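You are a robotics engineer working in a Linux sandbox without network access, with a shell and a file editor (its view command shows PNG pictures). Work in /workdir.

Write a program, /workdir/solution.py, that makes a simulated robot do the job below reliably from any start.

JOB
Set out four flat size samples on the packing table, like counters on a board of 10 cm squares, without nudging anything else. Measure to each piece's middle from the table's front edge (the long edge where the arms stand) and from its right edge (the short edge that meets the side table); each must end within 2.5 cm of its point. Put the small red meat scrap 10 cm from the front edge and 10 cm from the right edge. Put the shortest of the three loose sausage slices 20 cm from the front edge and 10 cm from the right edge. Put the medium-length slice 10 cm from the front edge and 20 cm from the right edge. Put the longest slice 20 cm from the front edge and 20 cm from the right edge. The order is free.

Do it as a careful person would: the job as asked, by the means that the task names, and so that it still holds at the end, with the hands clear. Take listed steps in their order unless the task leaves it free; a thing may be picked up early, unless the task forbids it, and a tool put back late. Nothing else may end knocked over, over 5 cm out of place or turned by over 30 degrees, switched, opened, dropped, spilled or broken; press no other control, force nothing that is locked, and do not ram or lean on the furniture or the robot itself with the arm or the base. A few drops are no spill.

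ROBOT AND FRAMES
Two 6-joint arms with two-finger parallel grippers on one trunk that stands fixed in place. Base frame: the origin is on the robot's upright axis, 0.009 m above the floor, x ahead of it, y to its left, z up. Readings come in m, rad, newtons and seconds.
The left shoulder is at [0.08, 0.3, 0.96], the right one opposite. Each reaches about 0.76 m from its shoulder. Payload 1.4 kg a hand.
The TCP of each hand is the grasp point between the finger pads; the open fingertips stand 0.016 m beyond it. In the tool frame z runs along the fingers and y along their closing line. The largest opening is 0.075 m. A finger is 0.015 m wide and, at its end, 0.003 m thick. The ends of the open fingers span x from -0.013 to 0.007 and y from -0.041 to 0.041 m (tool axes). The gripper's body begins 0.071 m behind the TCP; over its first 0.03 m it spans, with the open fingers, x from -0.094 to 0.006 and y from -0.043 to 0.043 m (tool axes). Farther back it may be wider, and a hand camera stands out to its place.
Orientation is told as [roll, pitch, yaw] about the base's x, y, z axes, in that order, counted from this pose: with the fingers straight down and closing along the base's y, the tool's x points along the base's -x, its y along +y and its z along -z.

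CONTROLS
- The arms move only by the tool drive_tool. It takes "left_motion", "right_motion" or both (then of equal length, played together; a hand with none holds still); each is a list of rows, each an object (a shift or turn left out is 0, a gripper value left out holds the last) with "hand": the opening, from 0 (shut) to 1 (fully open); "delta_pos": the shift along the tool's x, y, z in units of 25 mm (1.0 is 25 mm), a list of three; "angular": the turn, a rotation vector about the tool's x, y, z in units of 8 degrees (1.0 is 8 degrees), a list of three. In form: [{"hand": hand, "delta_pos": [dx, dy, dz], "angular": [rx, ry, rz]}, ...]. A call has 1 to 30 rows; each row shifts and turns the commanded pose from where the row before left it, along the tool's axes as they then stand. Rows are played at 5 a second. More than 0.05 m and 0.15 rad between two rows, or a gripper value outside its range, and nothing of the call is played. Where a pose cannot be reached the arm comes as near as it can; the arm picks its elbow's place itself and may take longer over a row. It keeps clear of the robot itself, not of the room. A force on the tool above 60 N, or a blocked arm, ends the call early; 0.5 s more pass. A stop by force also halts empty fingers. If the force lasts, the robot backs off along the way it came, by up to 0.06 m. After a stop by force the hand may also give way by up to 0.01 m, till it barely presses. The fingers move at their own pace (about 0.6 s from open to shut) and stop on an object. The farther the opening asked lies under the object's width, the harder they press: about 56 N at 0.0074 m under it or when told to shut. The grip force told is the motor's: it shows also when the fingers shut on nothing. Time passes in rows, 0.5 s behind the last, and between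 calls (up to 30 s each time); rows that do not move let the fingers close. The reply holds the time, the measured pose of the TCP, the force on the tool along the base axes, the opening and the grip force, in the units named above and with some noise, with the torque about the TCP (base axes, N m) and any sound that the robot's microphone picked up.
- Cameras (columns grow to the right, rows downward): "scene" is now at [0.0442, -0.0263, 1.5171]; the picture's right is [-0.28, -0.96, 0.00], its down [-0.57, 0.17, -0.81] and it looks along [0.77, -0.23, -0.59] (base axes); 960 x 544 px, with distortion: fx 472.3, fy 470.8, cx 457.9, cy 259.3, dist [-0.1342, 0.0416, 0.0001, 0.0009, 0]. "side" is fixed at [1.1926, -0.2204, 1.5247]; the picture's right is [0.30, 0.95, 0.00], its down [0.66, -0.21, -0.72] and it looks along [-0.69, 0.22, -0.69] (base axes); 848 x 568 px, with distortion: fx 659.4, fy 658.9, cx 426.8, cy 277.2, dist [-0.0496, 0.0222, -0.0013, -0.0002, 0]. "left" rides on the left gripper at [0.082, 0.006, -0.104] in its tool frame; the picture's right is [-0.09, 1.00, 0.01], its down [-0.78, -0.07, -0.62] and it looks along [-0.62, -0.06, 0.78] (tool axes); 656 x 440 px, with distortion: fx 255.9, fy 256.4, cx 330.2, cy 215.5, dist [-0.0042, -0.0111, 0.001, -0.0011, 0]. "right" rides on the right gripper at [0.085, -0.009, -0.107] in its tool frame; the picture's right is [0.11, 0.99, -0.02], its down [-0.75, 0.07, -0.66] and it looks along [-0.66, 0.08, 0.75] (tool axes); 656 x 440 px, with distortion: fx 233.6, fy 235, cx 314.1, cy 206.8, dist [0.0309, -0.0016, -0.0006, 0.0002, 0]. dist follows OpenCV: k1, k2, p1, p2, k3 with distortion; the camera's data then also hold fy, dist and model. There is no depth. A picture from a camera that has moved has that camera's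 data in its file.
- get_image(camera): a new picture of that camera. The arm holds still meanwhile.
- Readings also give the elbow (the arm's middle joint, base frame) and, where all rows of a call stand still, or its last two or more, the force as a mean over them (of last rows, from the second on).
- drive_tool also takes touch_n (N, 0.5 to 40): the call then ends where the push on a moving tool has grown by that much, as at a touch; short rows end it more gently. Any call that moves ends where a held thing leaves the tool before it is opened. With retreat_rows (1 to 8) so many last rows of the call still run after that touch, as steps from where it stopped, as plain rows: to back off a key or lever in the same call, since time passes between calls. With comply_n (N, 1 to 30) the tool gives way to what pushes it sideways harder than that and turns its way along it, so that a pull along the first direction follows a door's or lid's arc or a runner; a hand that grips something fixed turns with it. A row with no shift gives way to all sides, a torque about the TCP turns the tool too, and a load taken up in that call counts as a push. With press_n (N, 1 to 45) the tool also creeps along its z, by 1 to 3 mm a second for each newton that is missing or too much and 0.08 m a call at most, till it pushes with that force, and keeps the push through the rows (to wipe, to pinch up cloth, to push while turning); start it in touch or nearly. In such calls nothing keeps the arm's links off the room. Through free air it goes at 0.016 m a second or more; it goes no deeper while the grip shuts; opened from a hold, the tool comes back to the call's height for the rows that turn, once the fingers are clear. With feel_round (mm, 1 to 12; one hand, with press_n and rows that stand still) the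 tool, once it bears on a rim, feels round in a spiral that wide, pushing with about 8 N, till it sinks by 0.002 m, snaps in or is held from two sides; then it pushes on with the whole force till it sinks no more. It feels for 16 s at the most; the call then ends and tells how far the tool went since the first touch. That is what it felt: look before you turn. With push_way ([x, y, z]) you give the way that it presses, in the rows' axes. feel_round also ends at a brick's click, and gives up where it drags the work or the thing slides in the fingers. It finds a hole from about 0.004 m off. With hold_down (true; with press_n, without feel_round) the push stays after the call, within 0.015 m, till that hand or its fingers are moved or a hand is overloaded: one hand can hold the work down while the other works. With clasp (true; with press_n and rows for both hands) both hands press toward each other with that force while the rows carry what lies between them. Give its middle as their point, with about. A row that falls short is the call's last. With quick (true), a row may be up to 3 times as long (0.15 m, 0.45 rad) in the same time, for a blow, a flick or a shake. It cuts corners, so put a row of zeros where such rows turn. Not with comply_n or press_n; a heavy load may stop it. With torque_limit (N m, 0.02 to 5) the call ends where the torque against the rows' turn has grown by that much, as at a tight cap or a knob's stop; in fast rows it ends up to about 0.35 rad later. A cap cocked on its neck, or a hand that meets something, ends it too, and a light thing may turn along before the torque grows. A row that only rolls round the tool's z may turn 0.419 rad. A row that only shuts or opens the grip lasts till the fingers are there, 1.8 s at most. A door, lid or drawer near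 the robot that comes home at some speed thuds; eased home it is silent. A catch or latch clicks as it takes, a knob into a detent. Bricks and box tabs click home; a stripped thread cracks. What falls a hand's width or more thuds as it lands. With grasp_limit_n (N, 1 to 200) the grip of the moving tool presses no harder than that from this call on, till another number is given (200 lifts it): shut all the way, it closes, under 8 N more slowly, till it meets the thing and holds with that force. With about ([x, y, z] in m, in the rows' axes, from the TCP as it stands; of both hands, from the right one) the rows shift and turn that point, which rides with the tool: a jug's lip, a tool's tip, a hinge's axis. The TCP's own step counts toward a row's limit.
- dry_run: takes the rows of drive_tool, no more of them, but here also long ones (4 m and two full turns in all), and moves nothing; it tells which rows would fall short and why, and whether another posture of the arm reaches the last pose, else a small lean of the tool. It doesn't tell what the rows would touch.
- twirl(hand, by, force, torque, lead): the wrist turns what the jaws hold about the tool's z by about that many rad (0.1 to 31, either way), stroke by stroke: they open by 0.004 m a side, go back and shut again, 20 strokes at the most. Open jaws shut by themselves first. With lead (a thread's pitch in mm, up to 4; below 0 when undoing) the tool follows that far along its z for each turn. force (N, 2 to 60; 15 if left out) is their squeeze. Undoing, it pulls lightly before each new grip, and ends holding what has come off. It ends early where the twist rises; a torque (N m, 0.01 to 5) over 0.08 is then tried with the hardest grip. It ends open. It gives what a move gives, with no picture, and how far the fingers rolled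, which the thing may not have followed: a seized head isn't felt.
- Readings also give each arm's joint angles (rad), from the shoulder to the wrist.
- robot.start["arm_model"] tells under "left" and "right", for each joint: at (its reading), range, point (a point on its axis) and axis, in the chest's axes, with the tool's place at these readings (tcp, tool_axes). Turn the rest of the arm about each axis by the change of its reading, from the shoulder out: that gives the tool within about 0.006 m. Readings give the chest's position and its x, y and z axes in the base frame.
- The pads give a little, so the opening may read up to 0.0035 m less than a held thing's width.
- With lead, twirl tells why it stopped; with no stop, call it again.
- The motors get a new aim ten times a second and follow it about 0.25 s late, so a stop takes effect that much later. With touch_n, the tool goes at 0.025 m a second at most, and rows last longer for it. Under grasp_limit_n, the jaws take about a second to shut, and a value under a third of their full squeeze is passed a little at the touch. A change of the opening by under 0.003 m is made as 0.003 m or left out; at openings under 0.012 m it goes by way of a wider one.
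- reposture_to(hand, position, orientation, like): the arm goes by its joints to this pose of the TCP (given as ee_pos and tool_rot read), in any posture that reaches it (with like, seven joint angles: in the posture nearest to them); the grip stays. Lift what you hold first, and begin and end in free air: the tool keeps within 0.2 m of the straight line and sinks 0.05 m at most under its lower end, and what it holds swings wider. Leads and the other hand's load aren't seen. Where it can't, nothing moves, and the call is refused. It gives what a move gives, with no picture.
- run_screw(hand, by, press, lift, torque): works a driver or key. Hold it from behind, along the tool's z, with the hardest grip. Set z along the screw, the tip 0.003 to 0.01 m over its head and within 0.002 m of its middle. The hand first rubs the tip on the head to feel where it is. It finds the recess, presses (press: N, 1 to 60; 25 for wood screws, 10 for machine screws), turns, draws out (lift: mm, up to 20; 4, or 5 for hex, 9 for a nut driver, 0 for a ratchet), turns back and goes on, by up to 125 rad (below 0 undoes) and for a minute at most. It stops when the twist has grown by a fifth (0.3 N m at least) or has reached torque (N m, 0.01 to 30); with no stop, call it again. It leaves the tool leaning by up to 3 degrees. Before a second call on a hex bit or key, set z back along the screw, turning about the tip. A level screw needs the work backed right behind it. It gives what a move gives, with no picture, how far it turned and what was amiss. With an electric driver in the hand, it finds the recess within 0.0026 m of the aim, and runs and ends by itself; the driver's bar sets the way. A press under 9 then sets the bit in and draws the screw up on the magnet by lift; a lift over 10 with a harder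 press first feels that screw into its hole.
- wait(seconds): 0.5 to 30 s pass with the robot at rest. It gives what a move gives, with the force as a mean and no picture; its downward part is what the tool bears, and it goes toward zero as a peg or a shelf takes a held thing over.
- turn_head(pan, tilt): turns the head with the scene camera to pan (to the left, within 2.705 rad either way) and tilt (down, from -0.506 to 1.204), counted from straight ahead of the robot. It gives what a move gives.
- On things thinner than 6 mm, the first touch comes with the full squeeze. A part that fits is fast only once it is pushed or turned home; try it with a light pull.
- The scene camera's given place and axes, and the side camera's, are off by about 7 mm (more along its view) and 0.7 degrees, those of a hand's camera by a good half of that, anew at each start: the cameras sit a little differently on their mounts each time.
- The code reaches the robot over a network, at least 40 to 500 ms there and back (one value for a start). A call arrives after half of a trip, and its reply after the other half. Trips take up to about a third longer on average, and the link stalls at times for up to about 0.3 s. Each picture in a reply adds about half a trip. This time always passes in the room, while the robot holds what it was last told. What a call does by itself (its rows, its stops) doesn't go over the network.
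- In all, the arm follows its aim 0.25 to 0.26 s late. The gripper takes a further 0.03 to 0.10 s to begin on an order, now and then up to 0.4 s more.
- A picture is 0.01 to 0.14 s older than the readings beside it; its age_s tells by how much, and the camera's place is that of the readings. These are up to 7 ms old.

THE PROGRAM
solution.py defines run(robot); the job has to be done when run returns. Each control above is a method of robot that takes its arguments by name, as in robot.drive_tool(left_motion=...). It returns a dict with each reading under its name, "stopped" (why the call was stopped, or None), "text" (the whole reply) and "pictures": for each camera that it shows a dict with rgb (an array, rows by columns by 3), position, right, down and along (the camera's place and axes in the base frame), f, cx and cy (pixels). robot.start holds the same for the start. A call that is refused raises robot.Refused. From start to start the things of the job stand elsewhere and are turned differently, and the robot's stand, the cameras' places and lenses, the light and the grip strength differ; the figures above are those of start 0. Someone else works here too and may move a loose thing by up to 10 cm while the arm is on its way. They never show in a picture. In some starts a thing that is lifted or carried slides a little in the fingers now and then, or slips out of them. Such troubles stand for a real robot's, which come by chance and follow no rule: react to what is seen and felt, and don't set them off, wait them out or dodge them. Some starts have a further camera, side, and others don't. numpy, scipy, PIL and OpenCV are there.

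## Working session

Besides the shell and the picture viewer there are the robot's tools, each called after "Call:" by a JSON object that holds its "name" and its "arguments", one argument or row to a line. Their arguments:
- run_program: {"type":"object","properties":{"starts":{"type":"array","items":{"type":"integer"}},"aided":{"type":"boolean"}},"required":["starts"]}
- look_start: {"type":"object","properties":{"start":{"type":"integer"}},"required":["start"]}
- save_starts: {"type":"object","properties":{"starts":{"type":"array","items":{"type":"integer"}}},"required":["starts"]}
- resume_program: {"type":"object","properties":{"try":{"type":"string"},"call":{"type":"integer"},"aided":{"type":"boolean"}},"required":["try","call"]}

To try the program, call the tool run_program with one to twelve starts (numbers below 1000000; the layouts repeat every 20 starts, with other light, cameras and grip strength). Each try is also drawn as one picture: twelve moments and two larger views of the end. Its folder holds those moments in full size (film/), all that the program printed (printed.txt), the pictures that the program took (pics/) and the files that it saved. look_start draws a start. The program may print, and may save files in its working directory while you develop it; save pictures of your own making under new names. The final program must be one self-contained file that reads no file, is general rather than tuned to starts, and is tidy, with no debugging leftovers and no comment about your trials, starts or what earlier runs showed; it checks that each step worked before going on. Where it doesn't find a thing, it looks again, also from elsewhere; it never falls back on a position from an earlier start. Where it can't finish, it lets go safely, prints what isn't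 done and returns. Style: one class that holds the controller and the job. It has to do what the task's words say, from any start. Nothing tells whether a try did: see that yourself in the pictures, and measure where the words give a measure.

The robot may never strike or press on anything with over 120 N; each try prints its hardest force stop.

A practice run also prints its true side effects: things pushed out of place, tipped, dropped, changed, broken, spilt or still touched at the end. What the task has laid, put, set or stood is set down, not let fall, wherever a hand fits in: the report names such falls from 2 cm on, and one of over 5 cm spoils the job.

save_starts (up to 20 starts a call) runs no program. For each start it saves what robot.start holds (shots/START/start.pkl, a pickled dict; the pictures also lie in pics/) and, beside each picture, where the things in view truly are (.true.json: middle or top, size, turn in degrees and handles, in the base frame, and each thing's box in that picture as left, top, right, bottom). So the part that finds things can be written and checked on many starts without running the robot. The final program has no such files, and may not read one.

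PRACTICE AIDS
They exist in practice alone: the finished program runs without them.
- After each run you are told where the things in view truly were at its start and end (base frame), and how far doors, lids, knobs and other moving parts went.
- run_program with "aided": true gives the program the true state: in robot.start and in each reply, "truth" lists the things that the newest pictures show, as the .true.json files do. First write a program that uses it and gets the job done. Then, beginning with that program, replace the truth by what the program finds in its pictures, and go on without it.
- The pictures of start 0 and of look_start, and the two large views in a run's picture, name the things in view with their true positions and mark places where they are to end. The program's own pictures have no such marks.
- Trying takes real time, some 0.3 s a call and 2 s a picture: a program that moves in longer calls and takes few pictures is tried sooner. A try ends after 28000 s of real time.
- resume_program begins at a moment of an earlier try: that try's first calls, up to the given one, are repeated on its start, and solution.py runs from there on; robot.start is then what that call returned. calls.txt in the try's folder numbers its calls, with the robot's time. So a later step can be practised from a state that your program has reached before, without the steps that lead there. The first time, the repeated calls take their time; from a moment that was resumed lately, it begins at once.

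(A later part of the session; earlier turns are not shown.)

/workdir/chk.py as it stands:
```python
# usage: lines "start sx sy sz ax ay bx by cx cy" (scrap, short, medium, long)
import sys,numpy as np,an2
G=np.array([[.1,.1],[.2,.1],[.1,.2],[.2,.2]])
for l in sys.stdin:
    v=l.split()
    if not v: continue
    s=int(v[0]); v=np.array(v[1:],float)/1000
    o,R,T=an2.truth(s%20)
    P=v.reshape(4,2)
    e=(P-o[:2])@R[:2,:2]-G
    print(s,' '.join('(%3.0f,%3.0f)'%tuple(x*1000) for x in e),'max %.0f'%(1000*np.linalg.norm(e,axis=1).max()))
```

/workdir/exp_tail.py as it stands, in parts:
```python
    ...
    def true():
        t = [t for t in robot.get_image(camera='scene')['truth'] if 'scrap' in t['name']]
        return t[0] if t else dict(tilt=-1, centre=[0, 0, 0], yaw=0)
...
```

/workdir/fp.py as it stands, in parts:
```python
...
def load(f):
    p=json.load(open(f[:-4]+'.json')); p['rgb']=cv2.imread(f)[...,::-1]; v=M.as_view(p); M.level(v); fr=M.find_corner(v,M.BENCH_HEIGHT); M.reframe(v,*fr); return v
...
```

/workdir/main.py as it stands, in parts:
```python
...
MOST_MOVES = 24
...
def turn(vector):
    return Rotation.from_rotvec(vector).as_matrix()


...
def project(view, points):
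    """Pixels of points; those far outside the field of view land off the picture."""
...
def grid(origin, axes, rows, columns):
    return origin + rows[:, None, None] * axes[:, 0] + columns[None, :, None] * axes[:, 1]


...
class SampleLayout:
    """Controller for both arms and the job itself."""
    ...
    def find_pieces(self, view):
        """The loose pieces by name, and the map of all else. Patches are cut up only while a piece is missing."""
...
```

Call:
{"name": "run_program", "arguments": {
  "starts": [62,65,69,70,71,73,74,75,78,79]
}}

```text
start 62: the program ran to its end; ended at 185 s after 139 calls; force stops 0; side effects: none; picture: runs/031_start62/film.png
truly, at the start (base frame, m): sausage scrap middle [0.548, -0.32, 0.861], turned -20.0 degrees; loose sausage slice middle [0.595, -0.338, 0.861]; loose sausage slice middle [0.598, -0.228, 0.862]; loose sausage slice middle [0.579, -0.118, 0.863]; lower pouch of the fan middle [0.543, 0.468, 0.86]; lower pouch of the fan middle [0.543, 0.467, 0.859]; lower pouch of the fan middle [0.529, 0.483, 0.859]; top pouch of the fan middle [0.526, 0.486, 0.861]; lower pouch of the fan middle [0.54, 0.476, 0.86]; slice of the part-filled pouch middle [0.484, -0.017, 0.87]; slice of the part-filled pouch middle [0.472, -0.02, 0.862]; part-filled pouch middle [0.439, -0.033, 0.869]; slice of the part-filled pouch middle [0.466, -0.039, 0.87]; slice of the part-filled pouch middle [0.449, -0.042, 0.862]; slice of the part-filled pouch middle [0.447, -0.061, 0.87]; slice of the part-filled pouch middle [0.42, -0.075, 0.87]
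truly, at the end (base frame, m): sausage scrap middle [0.413, -0.312, 0.861], turned -15.0 degrees; packing table top [0.754, 0.579, 0.858], turned -91.0 degrees; loose sausage slice middle [0.513, -0.317, 0.861]; loose sausage slice middle [0.414, -0.22, 0.862]; loose sausage slice middle [0.516, -0.213, 0.863]; top pouch of the fan middle [0.526, 0.486, 0.861]; lower pouch of the fan middle [0.529, 0.483, 0.859]; lower pouch of the fan middle [0.54, 0.476, 0.86]; lower pouch of the fan middle [0.543, 0.468, 0.86]; lower pouch of the fan middle [0.543, 0.467, 0.859]
truly, parts that move: kitchen scale tare button slides from 0 (shut) to 2 (open) mm: -0 at the start, -0 to -0 on the way, -0 at the end
The meat scrap lies 0.6 cm from its point.
The medium slice lies 1.0 cm from its point.
The shortest slice lies 0.6 cm from its point.
The longest slice lies 0.2 cm from its point.

start 65: the program ran to its end; ended at 178 s after 129 calls; force stops 0; side effects: none; picture: runs/031_start65/film.png
truly, at the start (base frame, m): sausage scrap middle [0.551, -0.242, 0.852], turned 171.0 degrees; packing table top [0.746, 0.547, 0.85], turned -90.0 degrees; loose sausage slice middle [0.612, -0.374, 0.853]; loose sausage slice middle [0.612, -0.264, 0.853]; loose sausage slice middle [0.59, -0.154, 0.854]; slice of the part-filled pouch middle [0.43, -0.116, 0.861]; slice of the part-filled pouch middle [0.437, -0.109, 0.854]; slice of the part-filled pouch middle [0.456, -0.101, 0.861]; part-filled pouch middle [0.448, -0.073, 0.861]; slice of the part-filled pouch middle [0.457, -0.083, 0.854]; slice of the part-filled pouch middle [0.475, -0.08, 0.861]; slice of the part-filled pouch middle [0.48, -0.059, 0.854]; slice of the part-filled pouch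 middle [0.492, -0.056, 0.861]; top pouch of the fan middle [0.52, 0.448, 0.852]; lower pouch of the fan middle [0.523, 0.445, 0.85]; lower pouch of the fan middle [0.537, 0.43, 0.852]
truly, at the end (base frame, m): sausage scrap middle [0.436, -0.347, 0.852], turned 173.0 degrees; loose sausage slice middle [0.535, -0.349, 0.853]; loose sausage slice middle [0.433, -0.252, 0.854]; loose sausage slice middle [0.532, -0.248, 0.854]; top pouch of the fan middle [0.52, 0.448, 0.852]; lower pouch of the fan middle [0.523, 0.445, 0.85]; lower pouch of the fan middle [0.534, 0.438, 0.851]; lower pouch of the fan middle [0.537, 0.43, 0.852]; lower pouch of the fan middle [0.538, 0.429, 0.85]
truly, parts that move: kitchen scale tare button slides from 0 (shut) to 2 (open) mm: -0 at the start, -0 to -0 on the way, -0 at the end
The meat scrap lies 0.4 cm from its point.
The medium slice lies 0.4 cm from its point.
The shortest slice lies 0.3 cm from its point.
The longest slice lies 0.3 cm from its point.

start 69: the program ran to its end; ended at 227 s after 159 calls; force stops 0; side effects: none; picture: runs/031_start69/film.png
truly, at the start (base frame, m): sausage scrap middle [0.512, -0.246, 0.859], turned 123.0 degrees; packing table top [0.824, 0.589, 0.857], turned -96.0 degrees; loose sausage slice middle [0.586, -0.311, 0.86]; loose sausage slice middle [0.599, -0.202, 0.861]; loose sausage slice middle [0.589, -0.09, 0.861]; part-filled pouch middle [0.458, 0.007, 0.868]; slice of the part-filled pouch middle [0.491, 0.017, 0.861]; slice of the part-filled pouch middle [0.466, -0.003, 0.861]; slice of the part-filled pouch middle [0.503, 0.019, 0.868]; slice of the part-filled pouch middle [0.483, -0.002, 0.868]; slice of the part-filled pouch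 middle [0.435, -0.034, 0.868]; slice of the part-filled pouch middle [0.443, -0.027, 0.861]; slice of the part-filled pouch middle [0.463, -0.021, 0.868]; lower pouch of the fan middle [0.604, 0.497, 0.859]; lower pouch of the fan middle [0.605, 0.496, 0.858]; top pouch of the fan middle [0.589, 0.516, 0.859]
truly, at the end (base frame, m): sausage scrap middle [0.415, -0.266, 0.859], turned 125.0 degrees; packing table top [0.824, 0.589, 0.857], turned -96.0 degrees; loose sausage slice middle [0.51, -0.279, 0.86]; loose sausage slice middle [0.422, -0.167, 0.861]; loose sausage slice middle [0.518, -0.174, 0.861]; top pouch of the fan middle [0.589, 0.516, 0.859]; lower pouch of the fan middle [0.592, 0.513, 0.857]; lower pouch of the fan middle [0.602, 0.505, 0.858]; lower pouch of the fan middle [0.604, 0.497, 0.859]; lower pouch of the fan middle [0.605, 0.496, 0.858]
truly, parts that move: kitchen scale tare button slides from 0 (shut) to 2 (open) mm: -0 at the start, -0 to -0 on the way, -0 at the end
The meat scrap lies 0.0 cm from its point.
The medium slice lies 0.3 cm from its point.
The shortest slice lies 0.5 cm from its point.
The longest slice lies 0.6 cm from its point.

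start 70: the program ran to its end; ended at 265 s after 203 calls; force stops 0; side effects: none; picture: runs/031_start70/film.png
truly, at the start (base frame, m): sausage scrap middle [0.521, -0.242, 0.853], turned -176.0 degrees; packing table top [0.775, 0.632, 0.85], turned -94.0 degrees; loose sausage slice middle [0.576, -0.277, 0.853]; loose sausage slice middle [0.584, -0.168, 0.854]; loose sausage slice middle [0.57, -0.056, 0.855]; slice of the part-filled pouch middle [0.413, -0.007, 0.861]; part-filled pouch middle [0.434, 0.035, 0.861]; slice of the part-filled pouch middle [0.421, 0.0, 0.854]; slice of the part-filled pouch middle [0.44, 0.006, 0.862]; slice of the part-filled pouch middle [0.443, 0.025, 0.854]; slice of the part-filled pouch middle [0.46, 0.027, 0.862]; slice of the part-filled pouch middle [0.467, 0.046, 0.854]; slice of the part-filled pouch middle [0.479, 0.049, 0.861]
truly, at the end (base frame, m): sausage scrap middle [0.405, -0.24, 0.853], turned 179.0 degrees; packing table top [0.775, 0.632, 0.85], turned -94.0 degrees; loose sausage slice middle [0.507, -0.248, 0.853]; loose sausage slice middle [0.419, -0.147, 0.854]; loose sausage slice middle [0.518, -0.145, 0.855]; top pouch of the fan middle [0.543, 0.549, 0.853]; lower pouch of the fan middle [0.546, 0.546, 0.85]; lower pouch of the fan middle [0.556, 0.539, 0.851]; lower pouch of the fan middle [0.559, 0.531, 0.852]; lower pouch of the fan middle [0.56, 0.53, 0.851]
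truly, parts that move: kitchen scale tare button slides from 0 (shut) to 2 (open) mm: -0 at the start, -0 to -0 on the way, -0 at the end
The meat scrap lies 0.1 cm from its point.
The medium slice lies 1.1 cm from its point.
The shortest slice lies 0.3 cm from its point.
The longest slice lies 0.9 cm from its point.

start 71: the program ran to its end; ended at 216 s after 131 calls; force stops 0; side effects: none; picture: runs/031_start71/film.png
truly, at the start (base frame, m): sausage scrap middle [0.516, -0.261, 0.847], turned -46.0 degrees; packing table top [0.761, 0.582, 0.845], turned -91.0 degrees; loose sausage slice middle [0.603, -0.335, 0.848]; loose sausage slice middle [0.606, -0.225, 0.849]; loose sausage slice middle [0.587, -0.115, 0.849]; slice of the part-filled pouch middle [0.428, -0.072, 0.856]; slice of the part-filled pouch middle [0.435, -0.065, 0.849]; slice of the part-filled pouch middle [0.455, -0.058, 0.856]; part-filled pouch middle [0.447, -0.03, 0.856]; slice of the part-filled pouch middle [0.456, -0.04, 0.849]; slice of the part-filled pouch middle [0.474, -0.037, 0.856]; slice of the part-filled pouch middle [0.48, -0.017, 0.849]; top pouch of the fan middle [0.533, 0.489, 0.847]; lower pouch of the fan middle [0.536, 0.486, 0.845]; lower pouch of the fan middle [0.549, 0.471, 0.847]; lower pouch of the fan middle [0.55, 0.47, 0.846]
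truly, at the end (base frame, m): sausage scrap middle [0.429, -0.304, 0.847], turned -43.0 degrees; loose sausage slice middle [0.531, -0.307, 0.848]; loose sausage slice middle [0.434, -0.208, 0.849]; loose sausage slice middle [0.528, -0.199, 0.849]; top pouch of the fan middle [0.533, 0.489, 0.847]; lower pouch of the fan middle [0.536, 0.486, 0.845]; lower pouch of the fan middle [0.547, 0.479, 0.846]; lower pouch of the fan middle [0.549, 0.471, 0.847]; lower pouch of the fan middle [0.55, 0.47, 0.846]
truly, parts that move: kitchen scale tare button slides from 0 (shut) to 2 (open) mm: -0 at the start, -0 to -0 on the way, -0 at the end
The meat scrap lies 0.1 cm from its point.
The medium slice lies 0.4 cm from its point.
The shortest slice lies 0.1 cm from its point.
The longest slice lies 0.7 cm from its point.

start 73: the program ran to its end; ended at 236 s after 164 calls; force stops 0; side effects: none; picture: runs/031_start73/film.png
truly, at the start (base frame, m): sausage scrap middle [0.463, -0.177, 0.861], turned -75.0 degrees; loose sausage slice middle [0.572, -0.266, 0.861]; loose sausage slice middle [0.583, -0.157, 0.862]; loose sausage slice middle [0.571, -0.045, 0.863]; slice of the part-filled pouch middle [0.482, 0.062, 0.87]; slice of the part-filled pouch middle [0.47, 0.06, 0.862]; part-filled pouch middle [0.437, 0.049, 0.869]; slice of the part-filled pouch middle [0.445, 0.039, 0.862]; slice of the part-filled pouch middle [0.463, 0.04, 0.87]; slice of the part-filled pouch middle [0.442, 0.02, 0.87]; slice of the part-filled pouch middle [0.423, 0.014, 0.862]; slice of the part-filled pouch middle [0.415, 0.008, 0.87]; lower pouch of the fan middle [0.573, 0.541, 0.859]; lower pouch of the fan middle [0.572, 0.542, 0.86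]; lower pouch of the fan middle [0.57, 0.55, 0.86]; lower pouch of the fan middle [0.56, 0.558, 0.859]
truly, at the end (base frame, m): sausage scrap middle [0.397, -0.226, 0.861], turned -74.0 degrees; packing table top [0.79, 0.639, 0.858], turned -95.0 degrees; loose sausage slice middle [0.49, -0.239, 0.861]; loose sausage slice middle [0.4, -0.133, 0.862]; loose sausage slice middle [0.496, -0.144, 0.863]; top pouch of the fan middle [0.557, 0.561, 0.861]; lower pouch of the fan middle [0.56, 0.558, 0.859]; lower pouch of the fan middle [0.57, 0.55, 0.86]; lower pouch of the fan middle [0.572, 0.542, 0.86]; lower pouch of the fan middle [0.573, 0.541, 0.859]
truly, parts that move: kitchen scale tare button slides from 0 (shut) to 2 (open) mm: -0 at the start, -0 to -0 on the way, -0 at the end
Setback with the medium slice: it is not between the fingers.
The meat scrap lies 0.1 cm from its point.
The medium slice lies 0.6 cm from its point.
The shortest slice lies 0.5 cm from its point.
The longest slice lies 0.7 cm from its point.

start 74: the program ran to its end; ended at 176 s after 125 calls; force stops 0; side effects: none; picture: runs/031_start74/film.png
truly, at the start (base frame, m): sausage scrap middle [0.554, 0.258, 0.851], turned -24.0 degrees; packing table top [0.723, 1.054, 0.849], turned -85.0 degrees; loose sausage slice middle [0.668, 0.125, 0.852]; loose sausage slice middle [0.658, 0.234, 0.853]; loose sausage slice middle [0.627, 0.342, 0.853]; slice of the part-filled pouch middle [0.464, 0.366, 0.86]; slice of the part-filled pouch middle [0.489, 0.384, 0.861]; part-filled pouch middle [0.479, 0.411, 0.86]; slice of the part-filled pouch middle [0.506, 0.407, 0.861]; slice of the part-filled pouch middle [0.51, 0.427, 0.853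]; slice of the part-filled pouch middle [0.521, 0.432, 0.86]
truly, at the end (base frame, m): sausage scrap middle [0.49, 0.137, 0.852], turned -20.0 degrees; packing table top [0.723, 1.054, 0.849], turned -85.0 degrees; loose sausage slice middle [0.59, 0.142, 0.852]; loose sausage slice middle [0.476, 0.229, 0.853]; loose sausage slice middle [0.574, 0.248, 0.853]; part-filled pouch middle [0.479, 0.411, 0.86]; slice of the part-filled pouch middle [0.464, 0.366, 0.86]; slice of the part-filled pouch middle [0.489, 0.402, 0.853]; slice of the part-filled pouch middle [0.489, 0.384, 0.861]; slice of the part-filled pouch middle [0.506, 0.407, 0.861]; slice of the part-filled pouch middle [0.51, 0.427, 0.853]; slice of the part-filled pouch middle [0.521, 0.432, 0.86]
truly, parts that move: kitchen scale tare button slides from 0 (shut) to 2 (open) mm: -0 at the start, -0 to -0 on the way, -0 at the end
The meat scrap lies 0.2 cm from its point.
The medium slice lies 0.8 cm from its point.
The shortest slice lies 0.2 cm from its point.
The longest slice lies 0.7 cm from its point.

start 75: the program ran to its end; ended at 208 s after 142 calls; force stops 0; side effects: none; picture: runs/031_start75/film.png
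truly, at the start (base frame, m): sausage scrap middle [0.48, -0.001, 0.846], turned -65.0 degrees; loose sausage slice middle [0.631, -0.096, 0.847]; loose sausage slice middle [0.619, 0.013, 0.848]; loose sausage slice middle [0.585, 0.119, 0.848]; part-filled pouch middle [0.435, 0.184, 0.855]; slice of the part-filled pouch middle [0.422, 0.14, 0.855]; slice of the part-filled pouch middle [0.428, 0.148, 0.848]; slice of the part-filled pouch middle [0.446, 0.176, 0.848]; slice of the part-filled pouch middle [0.446, 0.158, 0.855]; slice of the part-filled pouch middle [0.462, 0.181, 0.855]; slice of the part-filled pouch middle [0.466, 0.202, 0.848]; slice of the part-filled pouch middle [0.477, 0.206, 0.855]; kitchen scale middle [0.733, 0.237, 0.853], turned 62.0 degrees
truly, at the end (base frame, m): sausage scrap middle [0.454, -0.079, 0.846], turned -56.0 degrees; packing table top [0.662, 0.834, 0.844], turned -83.0 degrees; loose sausage slice middle [0.565, -0.079, 0.847]; loose sausage slice middle [0.449, 0.014, 0.848]; loose sausage slice middle [0.544, 0.034, 0.848]; top pouch of the fan middle [0.449, 0.71, 0.846]; lower pouch of the fan middle [0.452, 0.708, 0.844]; lower pouch of the fan middle [0.468, 0.695, 0.846]; lower pouch of the fan middle [0.469, 0.694, 0.845]; lower pouch of the fan middle [0.464, 0.702, 0.845]; part-filled pouch middle [0.435, 0.184, 0.855]; slice of the part-filled pouch middle [0.477, 0.206, 0.855]; slice of the part-filled pouch middle [0.466, 0.202, 0.848]; slice of the part-filled pouch middle [0.446, 0.176, 0.848]; slice of the part-filled pouch middle [0.462, 0.181, 0.855]; slice of the part-filled pouch middle [0.446, 0.158, 0.855]
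truly, parts that move: kitchen scale tare button slides from 0 (shut) to 2 (open) mm: -0 at the start, -0 to -0 on the way, -0 at the end
The meat scrap lies 1.0 cm from its point.
The medium slice lies 0.5 cm from its point.
The shortest slice lies 0.8 cm from its point.
The longest slice lies 1.0 cm from its point.

start 78: the program ran to its end; ended at 179 s after 128 calls; force stops 0; side effects: none; picture: runs/031_start78/film.png
truly, at the start (base frame, m): sausage scrap middle [0.534, -0.252, 0.859], turned 123.0 degrees; loose sausage slice middle [0.595, -0.304, 0.86]; loose sausage slice middle [0.59, -0.194, 0.861]; loose sausage slice middle [0.563, -0.085, 0.861]; lower pouch of the fan middle [0.484, 0.497, 0.859]; lower pouch of the fan middle [0.485, 0.496, 0.858]; top pouch of the fan middle [0.467, 0.514, 0.859]; lower pouch of the fan middle [0.47, 0.511, 0.857]; lower pouch of the fan middle [0.481, 0.505, 0.858]; slice of the part-filled pouch middle [0.461, 0.009, 0.868]; part-filled pouch middle [0.417, -0.01, 0.868]; slice of the part-filled pouch middle [0.449, 0.005, 0.861]; slice of the part-filled pouch middle [0.444, -0.015, 0.868]; slice of the part-filled pouch middle [0.427, -0.019, 0.861]; slice of the part-filled pouch middle [0.427, -0.038, 0.868]; slice of the part-filled pouch middle [0.408, -0.046, 0.861]
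truly, at the end (base frame, m): sausage scrap middle [0.415, -0.291, 0.859], turned 124.0 degrees; loose sausage slice middle [0.512, -0.292, 0.86]; loose sausage slice middle [0.407, -0.195, 0.861]; loose sausage slice middle [0.506, -0.188, 0.861]; top pouch of the fan middle [0.467, 0.514, 0.859]; lower pouch of the fan middle [0.47, 0.511, 0.857]; lower pouch of the fan middle [0.481, 0.505, 0.858]; lower pouch of the fan middle [0.484, 0.497, 0.859]; lower pouch of the fan middle [0.485, 0.496, 0.858]
truly, parts that move: kitchen scale tare button slides from 0 (shut) to 2 (open) mm: -0 at the start, -0 to -0 on the way, -0 at the end
The meat scrap lies 0.3 cm from its point.
The medium slice lies 0.6 cm from its point.
The shortest slice lies 0.7 cm from its point.
The longest slice lies 0.3 cm from its point.

start 79: the program ran to its end; ended at 232 s after 128 calls; force stops 0; side effects: none; picture: runs/031_start79/film.png
truly, at the start (base frame, m): sausage scrap middle [0.572, -0.347, 0.849], turned 8.0 degrees; packing table top [0.719, 0.589, 0.846], turned -86.0 degrees; loose sausage slice middle [0.648, -0.339, 0.849]; loose sausage slice middle [0.641, -0.229, 0.85]; loose sausage slice middle [0.611, -0.121, 0.851]; top pouch of the fan middle [0.501, 0.475, 0.849]; lower pouch of the fan middle [0.504, 0.472, 0.847]; lower pouch of the fan middle [0.519, 0.459, 0.848]; lower pouch of the fan middle [0.52, 0.458, 0.847]; lower pouch of the fan middle [0.516, 0.466, 0.848]; slice of the part-filled pouch middle [0.449, -0.094, 0.858]; slice of the part-filled pouch middle [0.456, -0.086, 0.851]; slice of the part-filled pouch middle [0.474, -0.077, 0.858]; part-filled pouch middle [0.464, -0.05, 0.858]; slice of the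 part-filled pouch middle [0.474, -0.058, 0.851]; slice of the part-filled pouch middle [0.507, -0.03, 0.858]
truly, at the end (base frame, m): sausage scrap middle [0.469, -0.329, 0.849], turned 4.0 degrees; packing table top [0.719, 0.589, 0.846], turned -86.0 degrees; loose sausage slice middle [0.572, -0.324, 0.849]; loose sausage slice middle [0.463, -0.23, 0.85]; loose sausage slice middle [0.562, -0.217, 0.851]; top pouch of the fan middle [0.501, 0.475, 0.849]; lower pouch of the fan middle [0.504, 0.472, 0.847]; lower pouch of the fan middle [0.516, 0.466, 0.848]; lower pouch of the fan middle [0.519, 0.459, 0.848]; lower pouch of the fan middle [0.52, 0.458, 0.847]
truly, parts that move: kitchen scale tare button slides from 0 (shut) to 2 (open) mm: -0 at the start, -0 to -0 on the way, -0 at the end
The meat scrap lies 0.4 cm from its point.
The medium slice lies 0.5 cm from its point.
The shortest slice lies 0.4 cm from its point.
The longest slice lies 0.1 cm from its point.
```

```bash
cd /workdir && python chk.py <<'E'
62 413 -312 513 -317 414 -220 516 -213
65 436 -347 535 -349 433 -252 532 -248
69 415 -266 510 -279 422 -167 518 -174
70 405 -240 507 -248 419 -147 518 -145
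71 429 -304 531 -307 434 -208 528 -199
73 397 -226 490 -239 400 -133 496 -144
74 490 137 590 142 476 229 574 248
75 454 -79 565 -79 449 14 544 34
78 415 -291 512 -292 407 -195 506 -188
79 469 -329 572 -324 463 -230 562 -217
E
ls runs/031_start70 runs/031_start70/pics | tr '\n' ' '; cat fp.py
```

```text
62 ( -6, -3) ( -6, -6) ( -7,-11) ( -5, -2) max 13
65 (  1,  3) ( -0,  0) ( -2, -2) ( -2,  1) max 3
69 (  2,  2) ( -3, -1) ( -2,  1) ( -6,  4) max 7
70 (  4,  1) (  6, -0) ( 11, -5) ( 10,  3) max 13
71 (  2,  3) (  4,  2) (  5, -1) ( -1, 10) max 10
73 ( -1, -0) ( -8, -5) ( -7, -8) (-10,-10) max 14
74 (  1,  4) (  1, -1) ( -5, -3) ( -5,  6) max 8
75 (  3, 13) ( 13,  0) (  9,  6) (  5, 15) max 16
78 ( -2, -3) ( -6, -9) ( -5, -7) ( -6, -5) max 10
79 ( -1, -1) (  2, -4) (  0, -2) ( -0,  3) max 5
runs/031_start70: calls.txt film film.png pics printed.txt solution.py  runs/031_start70/pics: 000_left.json 000_left.png 000_right.json 000_right.png 000_scene.json 000_scene.png 000_side.json 000_side.png 009_scene.json 009_scene.png 012_scene.json 012_scene.png 017_right.json 017_right.png 020_right.json 020_right.png 027_right.json 027_right.png 036_right.json 036_right.png 054_scene.json 054_scene.png 059_right.json 059_right.png 062_right.json 062_right.png 068_right.json 068_right.png 077_right.json 077_right.png 094_scene.json 094_scene.png 099_right.json 099_right.png 102_right.json 102_right.png 108_right.json 108_right.png 115_right.json 115_right.png 119_right.json 119_right.png 131_scene.json 131_scene.png 136_right.json 136_right.png 139_right.json 139_right.png 149_right.json 149_right.png 155_right.json 155_right.png 158_right.json 158_right.png 169_scene.json 169_scene.png 173_right.json 173_right.png 177_right.json 177_right.png 182_right.json 182_right.png 189_right.json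 189_right.png 192_right.json 192_right.png 201_scene.json 201_scene.png 205_right.json 205_right.png 208_right.json 208_right.png 215_right.json 215_right.png 221_right.json 221_right.png 225_right.json 225_right.png 235_scene.json 235_scene.png import sys,json,cv2,numpy as np,importlib
import main as M
def load(f):
    p=json.load(open(f[:-4]+'.json')); p['rgb']=cv2.imread(f)[...,::-1]; v=M.as_view(p); M.level(v); fr=M.find_corner(v,M.BENCH_HEIGHT); M.reframe(v,*fr); return v
if __name__=='__main__':
    s=M.SampleLayout.__new__(M.SampleLayout); s.sizes={}; ims=[]
    for f in sys.argv[1:]:
        v=load(f); F,_=s.find_pieces(v)
        print(f[-13:],' '.join('%s(%.0f,%.0f)%.0fx%.0f'%(n[:3],*(p.at[:2]*1000),p.length*1000,p.width*1000) for n,p in F.items()))
        for least in M.REDNESS: print('  ',least,[('%.0f,%.0f %.0fx%.0f r%.2f b%.1f n%d'%(*(p.at[:2]*1000),p.length*1000,p.width*1000,p.redness,p.bulge*1000,len(p.parts))) for p in M.red_patches(v,0.0036,least) if p.at[1]<0.31])
        sp=np.arange(0.36,-0.03,-0.001); ims.append(np.nan_to_num(M.sample(v,v.rgb,M.grid(0*M.UP,np.eye(3),sp,sp)))[...,::-1].astype(np.uint8))
    cv2.imwrite('/tmp/m.png',np.hstack(ims))
```

View /workdir/runs/031_start70/film.png

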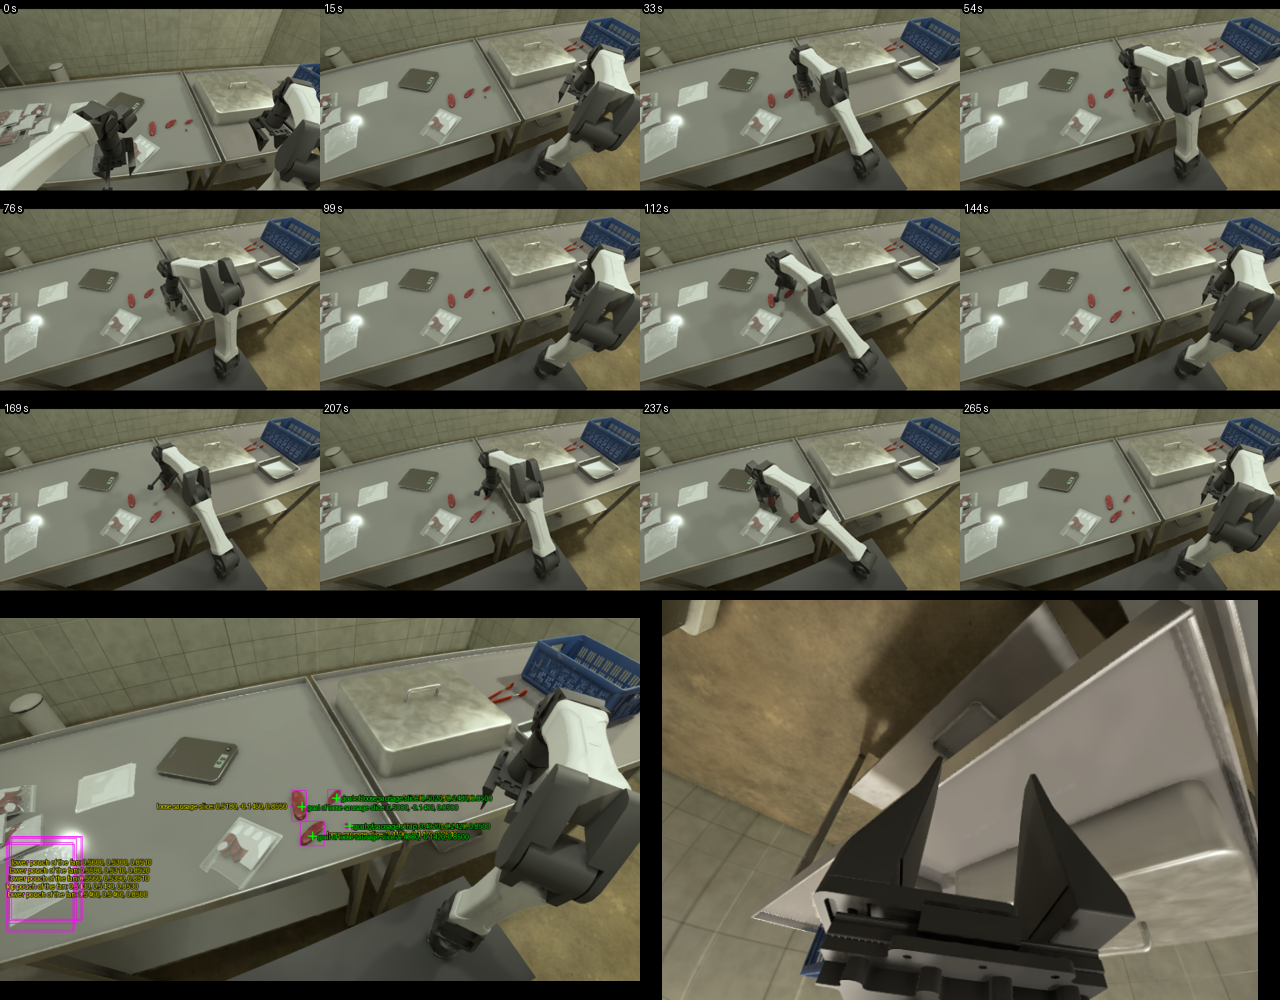

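```bash
cd /workdir && for s in 70 69 75 73; do echo == $s; python fp.py $(ls runs/031_start$s/pics/*scene.png | tail -n +3) | grep -v '^  '; done; sed -n 20,95p runs/031_start70/calls.txt | cut -c1-110 | head -20
```

```text
== 70
012_scene.png sho(274,75)55x24 med(275,184)83x34 lon(255,293)105x39 mea(216,105)13x8
054_scene.png sho(274,75)56x24 med(275,184)83x34 lon(256,293)105x38 mea(112,92)13x8
094_scene.png sho(275,75)56x24 med(276,184)83x34 lon(256,293)105x39 mea(101,100)14x9
131_scene.png sho(273,75)56x23 med(109,193)88x31 lon(255,293)104x39 mea(101,100)14x8
169_scene.png sho(214,92)57x22 med(109,193)89x31 lon(256,293)105x38 mea(101,100)14x8
201_scene.png sho(202,100)61x20 med(109,193)88x31 lon(255,293)104x39 mea(100,100)14x8
235_scene.png sho(203,100)62x20 med(109,193)88x31 lon(209,201)109x37 mea(101,100)14x8
== 69
011_scene.png sho(276,75)57x24 med(278,185)85x34 lon(258,296)107x39 mea(196,132)13x9
050_scene.png sho(276,75)57x24 med(277,185)85x34 lon(258,296)107x39 mea(100,105)13x8
082_scene.png sho(276,75)57x24 med(278,185)85x34 lon(258,296)107x39 mea(100,100)13x8
118_scene.png sho(277,75)57x24 med(97,200)88x32 lon(258,296)107x39 mea(100,101)13x8
152_scene.png sho(197,98)58x23 med(97,200)88x32 lon(259,296)108x39 mea(101,101)13x8
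187_scene.png sho(196,98)57x23 med(97,200)88x32 lon(196,203)110x38 mea(100,100)13x8
== 75
011_scene.png sho(270,73)55x24 med(271,181)83x34 lon(252,289)106x38 mea(133,183)17x10
047_scene.png sho(270,73)55x24 med(271,181)83x34 lon(252,289)106x39 mea(99,110)18x9
088_scene.png sho(271,73)55x24 med(105,202)87x31 lon(252,289)106x39 mea(99,110)18x9
134_scene.png sho(207,98)57x22 med(105,202)87x31 lon(252,289)106x38 mea(99,110)18x9
168_scene.png sho(207,98)57x22 med(105,202)87x31 lon(202,210)109x37 mea(99,110)18x9
== 73
011_scene.png sho(283,77)57x24 med(284,190)86x34 lon(264,303)109x40 mea(163,157)15x9
052_scene.png sho(282,77)56x24 med(283,190)86x34 lon(263,303)109x40 mea(99,101)16x9
087_scene.png sho(282,77)56x24 med(174,192)88x33 lon(263,303)108x40 mea(99,101)16x8
122_scene.png sho(282,77)56x24 med(94,197)88x32 lon(263,302)108x40 mea(99,101)16x8
157_scene.png sho(196,98)61x21 med(94,197)88x32 lon(263,303)108x40 mea(99,101)16x8
191_scene.png sho(196,98)61x21 med(95,198)88x32 lon(196,195)112x38 mea(99,101)16x8
20 29.5 s drive_tool
21 30.5 s drive_tool
22 31.6 s wait
23 31.6 s get_image
24 32.9 s drive_tool
25 33.7 s drive_tool
26 35.3 s drive_tool
27 36.2 s drive_tool
28 37.2 s drive_tool
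29 38.3 s wait
30 38.3 s get_image
31 39.2 s drive_tool
32 40.8 s drive_tool
33 42.4 s drive_tool
34 43.3 s drive_tool
35 44.1 s drive_tool
36 46.7 s drive_tool
37 48.1 s drive_tool
38 48.8 s drive_tool
39 49.8 s drive_tool
```

```bash
cd /workdir && python - <<'E'
import json,glob,numpy as np,fp,main as M
for f in glob.glob('shots/10/**/*scene.true.json',recursive=True):
    T=json.load(open(f))
    T=T if isinstance(T,list) else T.get('things',T)
    for t in T:
        if 'loose' in str(t)[:80] or 'scrap' in str(t)[:60]: print(str(t)[:260])
s=M.SampleLayout.__new__(M.SampleLayout); s.sizes={}
for f in sorted(glob.glob('runs/031_start70/pics/*scene.png'))[2:]:
    v=fp.load(f); F,_=s.find_pieces(v); p=F['shortest slice']; w=p.at-v.place
    print('%.0fx%.0f'%(p.length*1000,p.width*1000),'rel heading %.0f'%((np.degrees(p.heading-np.arctan2(w[1],w[0]))+90)%180-90),'area %.0f'%(p.area*1e6))
E
python - <<'E'
import cv2,numpy as np
ims=[cv2.imread('/workdir/runs/031_start70/pics/%s_right.png'%n) for n in ('139','149','158','177','182','192')]
ims=[cv2.resize(i[60:300,170:490],None,fx=1.4,fy=1.4) for i in ims]
cv2.imwrite('/tmp/m.png',np.vstack([np.hstack(ims[:3]),np.hstack(ims[3:])]))
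E
```

```text
{'name': 'sausage scrap', 'centre': [0.521, -0.242, 0.853], 'size': [0.018, 0.01, 0.005], 'yaw': -176.0, 'tilt': 0, 'foot_top_z': [0.85, 0.855], 'box': [612, 216, 619, 225]}
{'name': 'loose sausage slice', 'centre': [0.576, -0.277, 0.853], 'corners': [[0.592, -0.298, 0.852], [0.568, -0.249, 0.855], [0.563, -0.251, 0.855], [0.584, -0.304, 0.851]], 'top_z': 0.856, 'box': [615, 188, 646, 202]}
{'name': 'loose sausage slice', 'centre': [0.584, -0.168, 0.854], 'corners': [[0.609, -0.192, 0.855], [0.575, -0.134, 0.852], [0.557, -0.144, 0.851], [0.592, -0.202, 0.855]], 'top_z': 0.858, 'box': [546, 178, 588, 203]}
{'name': 'loose sausage slice', 'centre': [0.57, -0.056, 0.855], 'corners': [[0.615, -0.052, 0.856], [0.53, -0.037, 0.852], [0.527, -0.06, 0.852], [0.617, -0.069, 0.858]], 'top_z': 0.859, 'box': [490, 172, 516, 219]}
55x24 rel heading -46 area 1024
56x24 rel heading -45 area 1034
56x24 rel heading -45 area 1028
56x23 rel heading -45 area 1023
57x22 rel heading -36 area 1007
61x20 rel heading -31 area 919
62x20 rel heading -31 area 919
```

View /tmp/m.png

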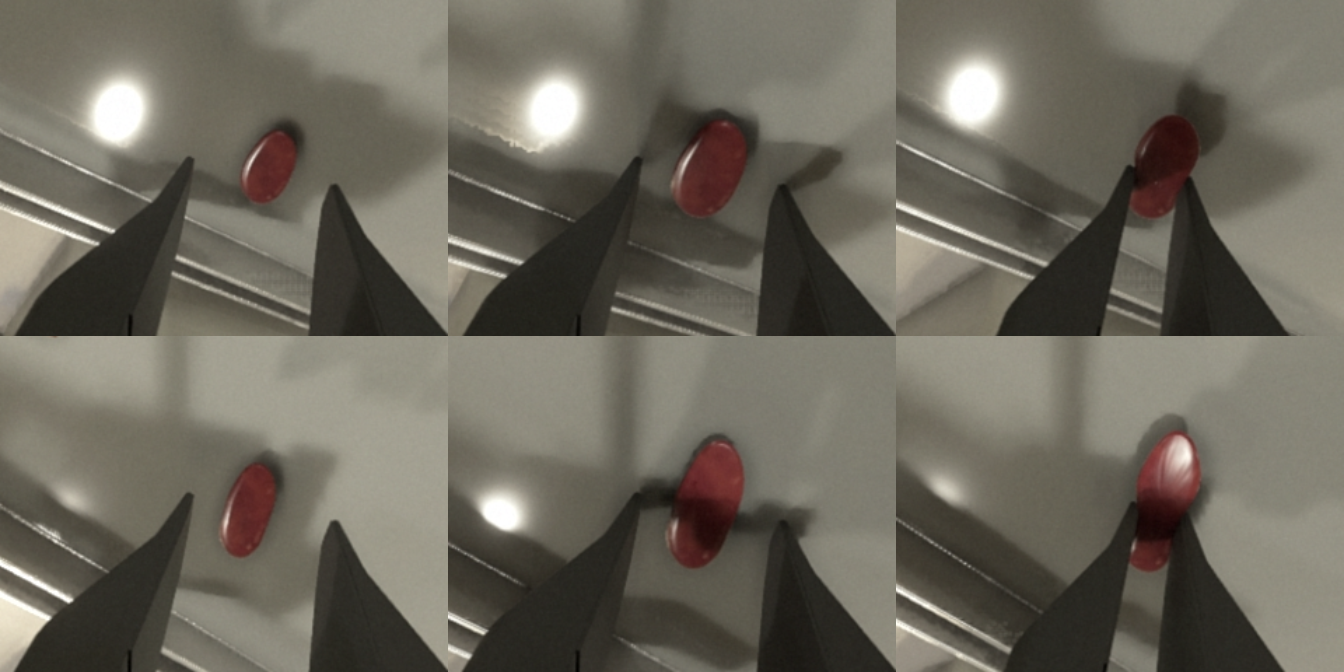

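```bash
cd /workdir && cat > shape.py <<'E'
import sys,glob,numpy as np,cv2,fp,main as M
rows=[]
for d in sys.argv[1:]:
    s=M.SampleLayout.__new__(M.SampleLayout); s.sizes={}
    fs=sorted(glob.glob(d+'/pics/*scene.png'))[2:]; row=[]
    V=[fp.load(f) for f in (fs[0],fs[-1])]; Fs=[s.find_pieces(v)[0] for v in V]
    for n in M.SLICES:
        for v,F in zip(V,Fs):
            p=F[n]; g=M.grid(p.at+0.0036*M.UP,M.turn(p.heading*M.UP),np.arange(-.062,.062,.0005),np.arange(-.028,.028,.0005))
            px=M.project(v,g).astype(np.float32); row.append(cv2.remap(v.rgb[...,::-1].copy(),px,None,cv2.INTER_CUBIC))
    rows.append(np.hstack(row))
rows+= [rows[0]*0]*(len(rows)%2)
cv2.imwrite('/tmp/m.png',np.vstack([np.hstack(rows[i:i+2]) for i in range(0,len(rows),2)]))
E
python shape.py runs/031_start70 runs/031_start73 runs/030_start66 runs/030_start61 runs/030_start76 runs/030_start63
```

```text
(no output)
```

View /tmp/m.png

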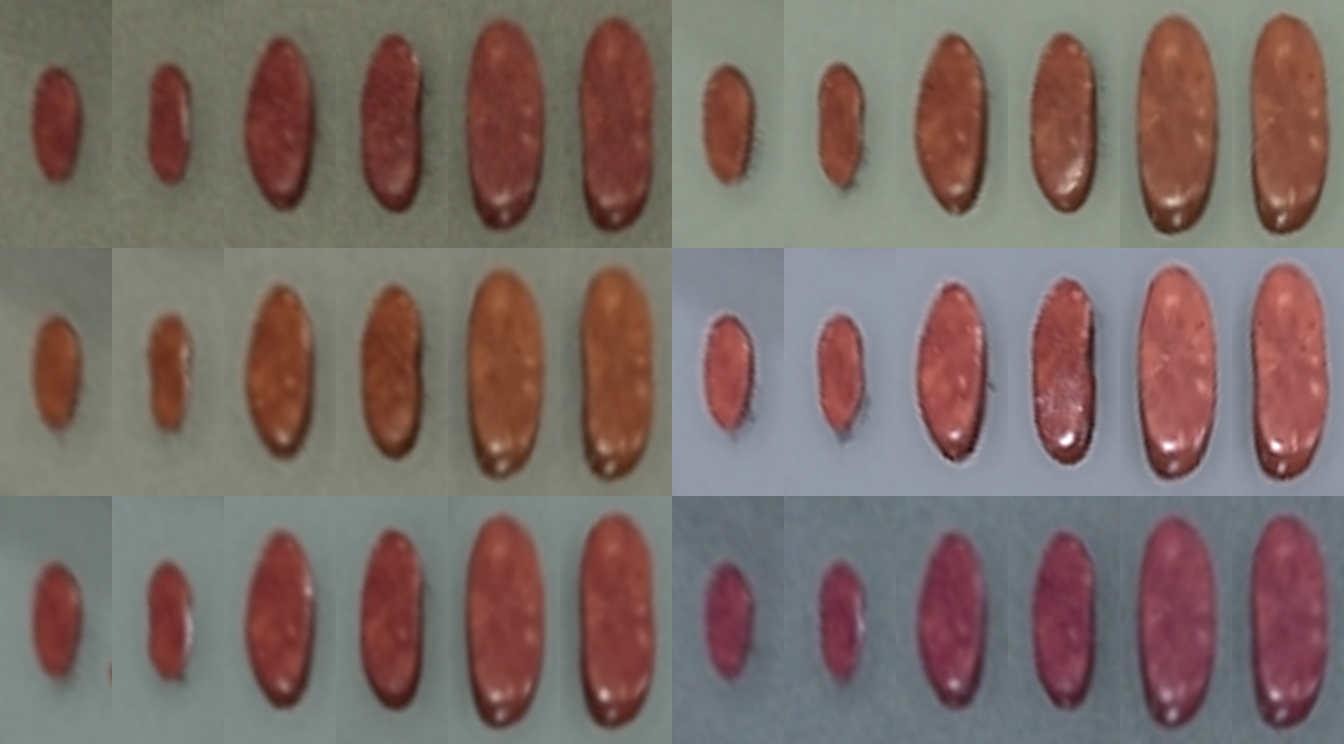

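```bash
cd /workdir && ls; ls runs | cut -c1-3 | uniq -c | tr '\n' ' '; for r in runs/00[1-6]*; do echo == $r; head -c 500 $r/printed.txt; done | cut -c1-160 | head -70
```

```text
an1.py
an2.py
an3.py
an4.py
an5.py
an6.py
an7.py
ana.py
base.py
chk.py
crop.py
dbg.sh
debug.txt
dev_tail.py
drive.txt
e1.py
e2.py
e3.py
ed.py
ex2.py
exp_tail.py
fault_tail.py
fp.py
head.py
jw.py
kin.py
m_scene0.png
m_scene12.png
m_scene16.png
m_scene4.png
m_scene8.png
main.py
main_v1.py
main_v2.py
main_v3.py
main_v4.py
main_v5.py
main_v6.py
main_v7.py
main_v8.py
main_v9.py
mont.py
moves.py
pick.py
pics
runs
scrap_tail.py
shape.py
shots
solution.py
start0
t1.py
t10.py
t11.py
t12.py
t13.py
t14.py
t15.py
t16.py
t17.py
t18.py
t19.py
t2.py
t3.py
t4.py
t5.py
t6.py
t7.py
t8.py
t9.py
tools_show.py
vis.py
z.png
z.py
      1 002       4 003       1 005       1 006       1 007       1 008       2 009       1 010       1 011       1 012       1 013       1 014       1 015       4 016       2 017       6 018       8 019      11 020       8 021       1 022       1 023       6 024      10 025       8 026       8 027       5 028       5 029      10 030      10 031 == runs/002_start0
 t2.0 cmd [ 0.25 -0.55  1.05] err [ 24.8 126.4 -15.6] rot [-0.4 -0.7 -0. ] F [-5.1, 2.3, -5.0] w 0.075 0.0  []
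t: 2.0
left_ee_pos: [0.3059, 0.2975, 1.0204]
left_tool_rot: [-0.007, 0.0, -0.012]
left_ft_force: [0.4, -1.0, 0.8]
left_moment: [0.0, 0.01, 0.02]
left_width: 0.075
left_finger_force: 0.1
left_joint angles: [0.007, 0.077, 0.0, 1.585, 1.48, 1.564, -0.005]
left_elbow: [0.1, 0.3, 1.223]
right_ee_pos: [0.2748, -0.4236, 1.0344]
right_tool_rot: [-0.007, -0.012, 0.0]
right_ft_force: [-5.1, 2.3, == runs/003_start0
 t1.8 cmd [0.22 0.5  1.02] err [-0.5 -2.3 -1.2] rot [-0.   0.8  0.4] F [-3.3, -4.5, -3.7] w 0.075 0.0 
 t3.8 cmd [ 0.22 -0.5   1.02] err [-1.6  1.7 -0.4] rot [-0.1  0.6 -0.1] F [-1.6, 3.8, -2.7] w 0.075 0.0 
piece 0 tilt 18 az 9.699457158904966
 t9.8 cmd [ 0.4   -0.213  1.   ] err [-3.6 -1.7  0.3] rot [ 0.4 -0.  -0.2] F [-6.4, -2.6, -4.1] w 0.075 0.0 
 t11.8 cmd [ 0.569 -0.213  0.929] err [ 0.7 -1.2  3.2] rot [-0.3 -0.4 -0.5] F [-10.0, -2.2, -3.8] w 0.053 0.0 
piece 1 tilt 36 az -2.8379803919219== runs/003_start12
 t1.7 cmd [0.22 0.5  1.02] err [-0.5 -1.7 -2.1] rot [0.1 0.6 0.1] F [1.3, 0.9, 1.9] w 0.075 0.1 
 t3.1 cmd [ 0.3061 -0.3019  0.99  ] err [-2.4 -0.2 -4.6] rot [-0.   0.9  0.1] F [-0.2, -0.5, -3.0] w 0.075 0.1 
 t5.0 cmd [ 0.22 -0.5   1.02] err [-2.4  1.3 -0.3] rot [0.1 0.3 0.1] F [0.3, 0.2, -0.2] w 0.075 0.0 
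piece 0 tilt 0 az -32.22875743509856
 t12.2 cmd [0.4   0.126 1.   ] err [-2.6  2.3  0.4] rot [0.  0.5 0.5] F [-6.2, 2.8, -4.7] w 0.075 0.0 
 t13.5 cmd [0.336 0.126 0.937] err [ 2.5 -1.2  1.7== runs/003_start14
 t1.6 cmd [0.22 0.5  1.02] err [-3.5 -3.7 -0.3] rot [-0.   0.5  0.2] F [-1.5, -2.3, -1.6] w 0.0749 0.0 
 t3.1 cmd [ 0.3979 -0.302   0.99  ] err [-0.5 -0.9 -2. ] rot [ 0.   0.5 -0.2] F [-6.0, 0.2, -3.3] w 0.0749 0.1 
 t5.1 cmd [ 0.22 -0.5   1.02] err [ 1.8  0.  -2.1] rot [ 0.2  0.6 -0.1] F [3.9, -3.5, 3.2] w 0.0749 0.1 
piece 0 tilt 9 az -5.172160825096545
 t10.8 cmd [0.4   0.258 1.   ] err [-4.9 -0.8 -1.1] rot [-0.3  0.5  0.1] F [-5.2, 0.9, -2.0] w 0.0749 0.0 
 t12.4 cmd [0.524 0.258 0.936] err == runs/003_start3
 t1.9 cmd [0.22 0.5  1.02] err [-4.1 -4.2 -1.6] rot [-0.   0.8  0.4] F [-2.0, -2.9, -3.0] w 0.0751 0.0 
 t3.6 cmd [ 0.22 -0.5   1.02] err [ 1.5 -0.3 -0.6] rot [-0.   0.7  0.5] F [1.0, -2.8, 3.4] w 0.0751 0.1 
piece 0 tilt 6 az -17.633661492815
 t9.3 cmd [ 0.4   -0.437  1.   ] err [-3.5 -0.1  3.8] rot [ 0.4 -0.1  0.2] F [-6.3, 1.0, -4.0] w 0.0751 0.0 
 t11.0 cmd [ 0.491 -0.437  0.941] err [10.3 -2.8  5.4] rot [-0.5 -2.7  0.3] F [-10.1, 2.8, -3.5] w 0.053 0.0 
piece 1 tilt 36 az -7.210550611782521== runs/005_start0
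 t1.8 cmd [0.22 0.5  1.02] err [-0.9 -2.6 -1.4] rot [0.1 0.8 0.2] F [-2.7, -4.6, -3.7] w 0.075 0.0 
[ 0.2034 -0.2837  0.      2.1285 -0.733   0.6589  1.0576]
 t4.2 cmd [ 0.36 -0.2   1.12] err [-0.3 -1.1 -0.8] rot [ 0.2  0.7 -0.2] F [2.5, -1.7, 1.8] w 0.0 37.3 
Traceback (most recent call last):
[ 0.0453 -0.231   0.      2.1526 -0.652   0.463   0.9811]
 t4.3 cmd [ 0.36 -0.2   1.12] err [-1.7  1.5 -0.2] rot [0.1 0.5 0.2] F [-0.9, 1.4, 0.0] w 0.0 36.6 
 t5.7 cmd [ 0.4039 -0.1481  1.1391] err [-2.7  0.7  3.5] rot [-0.6 -0.2  0.1] F [-1.0, -0.8, -0.7] w 0.0 36.1 
 t7.0 cmd [ 0.4235 -0.1197  1.1712] err [-4.3  0.7  4.1] rot [-0.4 -0.5 -0.2] F [-0.3, -0.1, 2.5] w 0.0 36.5 
 t8.2 cmd [ 0.4134
```

```bash
cd /workdir && for r in runs/00[7-9]* runs/01[0-2]*; do echo == $r; grep -a -o "w 0\.0[0-3][0-9]* [0-9.]*" $r/printed.txt | tr '\n' ';' | cut -c1-700; echo; done; grep -n "PINCH" main_v[1-7].py | grep "=" | grep -v "opening\|width =" | cut -c1-190; cat fault_tail.py | head -60
```

```text
== runs/007_start0

== runs/008_start0

== runs/009_start0

== runs/009_start3

== runs/010_start0

== runs/011_start0

== runs/012_start0

main_v2.py:28:PINCH = 0.45                # the share of its width that the jaws leave a soft slice
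main_v3.py:27:PINCHES = (0.78, 0.74, 0.7, 0.65)       # share of its width left to a soft slice; more at each try
main_v4.py:27:PINCHES = (0.83, 0.78, 0.72, 0.65)      # share of its width left to a soft slice; more at each try
main_v5.py:28:PINCHES = (0.79, 0.76, 0.72, 0.66)      # share of its width left to a soft slice; more at each try
main_v6.py:28:PINCHES = (0.79, 0.76, 0.72, 0.66)      # share of its width left to a soft slice; more at each try
main_v7.py:28:PINCHES = (0.77, 0.76, 0.72, 0.66)      # share of its width left to a soft slice; more at each try


# fault injection, by start's corner
_survey = SampleLayout.survey
_find = SampleLayout.find_pieces
_state = {'n': 0}
def _mode(s):
    return MODES[int(abs(s.robot.start['pictures']['scene']['f']) * 10) % len(MODES)] if 'm' not in _state else _state['m']
def survey(s):
    _survey(s)
    _state['n'] += 1
    m = _mode(s); k = _state['n']
    rng = np.random.default_rng(int(s.robot.start['pictures']['scene']['f'] * 10) + k)
    if m == 'move' and k in (1, 3, 5):
        name = next((n for n in GOALS if s.miss(n) > 0.02), None)
        if name:
            d = rng.uniform(0.025, 0.07) * level_way(np.array(rng.uniform(0, 1.5) if name == SCRAP else rng.uniform(2.2, 4)))
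            s.pieces[name].at = s.pieces[name].at + d
            _p('  FAKE move', name, d * 1000)
def find_pieces(s, view):
    found, clutter = _find(s, view)
    if _mode(s) == 'hide' and _state['n'] == 0 and view.rgb.shape[1] > 700:
        found.pop(SCRAP, None); _p('  FAKE hide')
    return found, clutter
_plan = SampleLayout.plan_grip
def plan_grip(s, piece, spot, hands, off_middle=0.0):
    if _mode(s) == 'hide' and not piece.firm and piece.at[0] > 0.24:
        off_middle = 0.28 * piece.length
    return _plan(s, piece, spot, hands, off_middle)
SampleLayout.survey, SampleLayout.find_pieces, SampleLayout.plan_grip = survey, find_pieces, plan_grip
MODES = ['move', 'hide']
```

```bash
cd /workdir && cp solution.py final_v9.py && python - <<'E'
import pickle
m={}
for s,p in ((22,.6),(25,.48),(29,.33),(30,.05)):
    m[round(pickle.load(open(f'shots/{s}/start.pkl','rb'))['pictures']['scene']['f'],1)]=p
open('solution.py','w').write(open('main.py').read()+open('dev_tail.py').read()+f'''
_run=run
def run(robot):
    global PINCHES, MOST_MOVES
    PINCHES=({m}[round(robot.start['pictures']['scene']['f'],1)],); MOST_MOVES=4
    print(PINCHES); _run(robot)
''')
print(m)
E
```

```text
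{465.3: 0.6, 495.9: 0.48, 482.4: 0.33, 414.5: 0.05}
```

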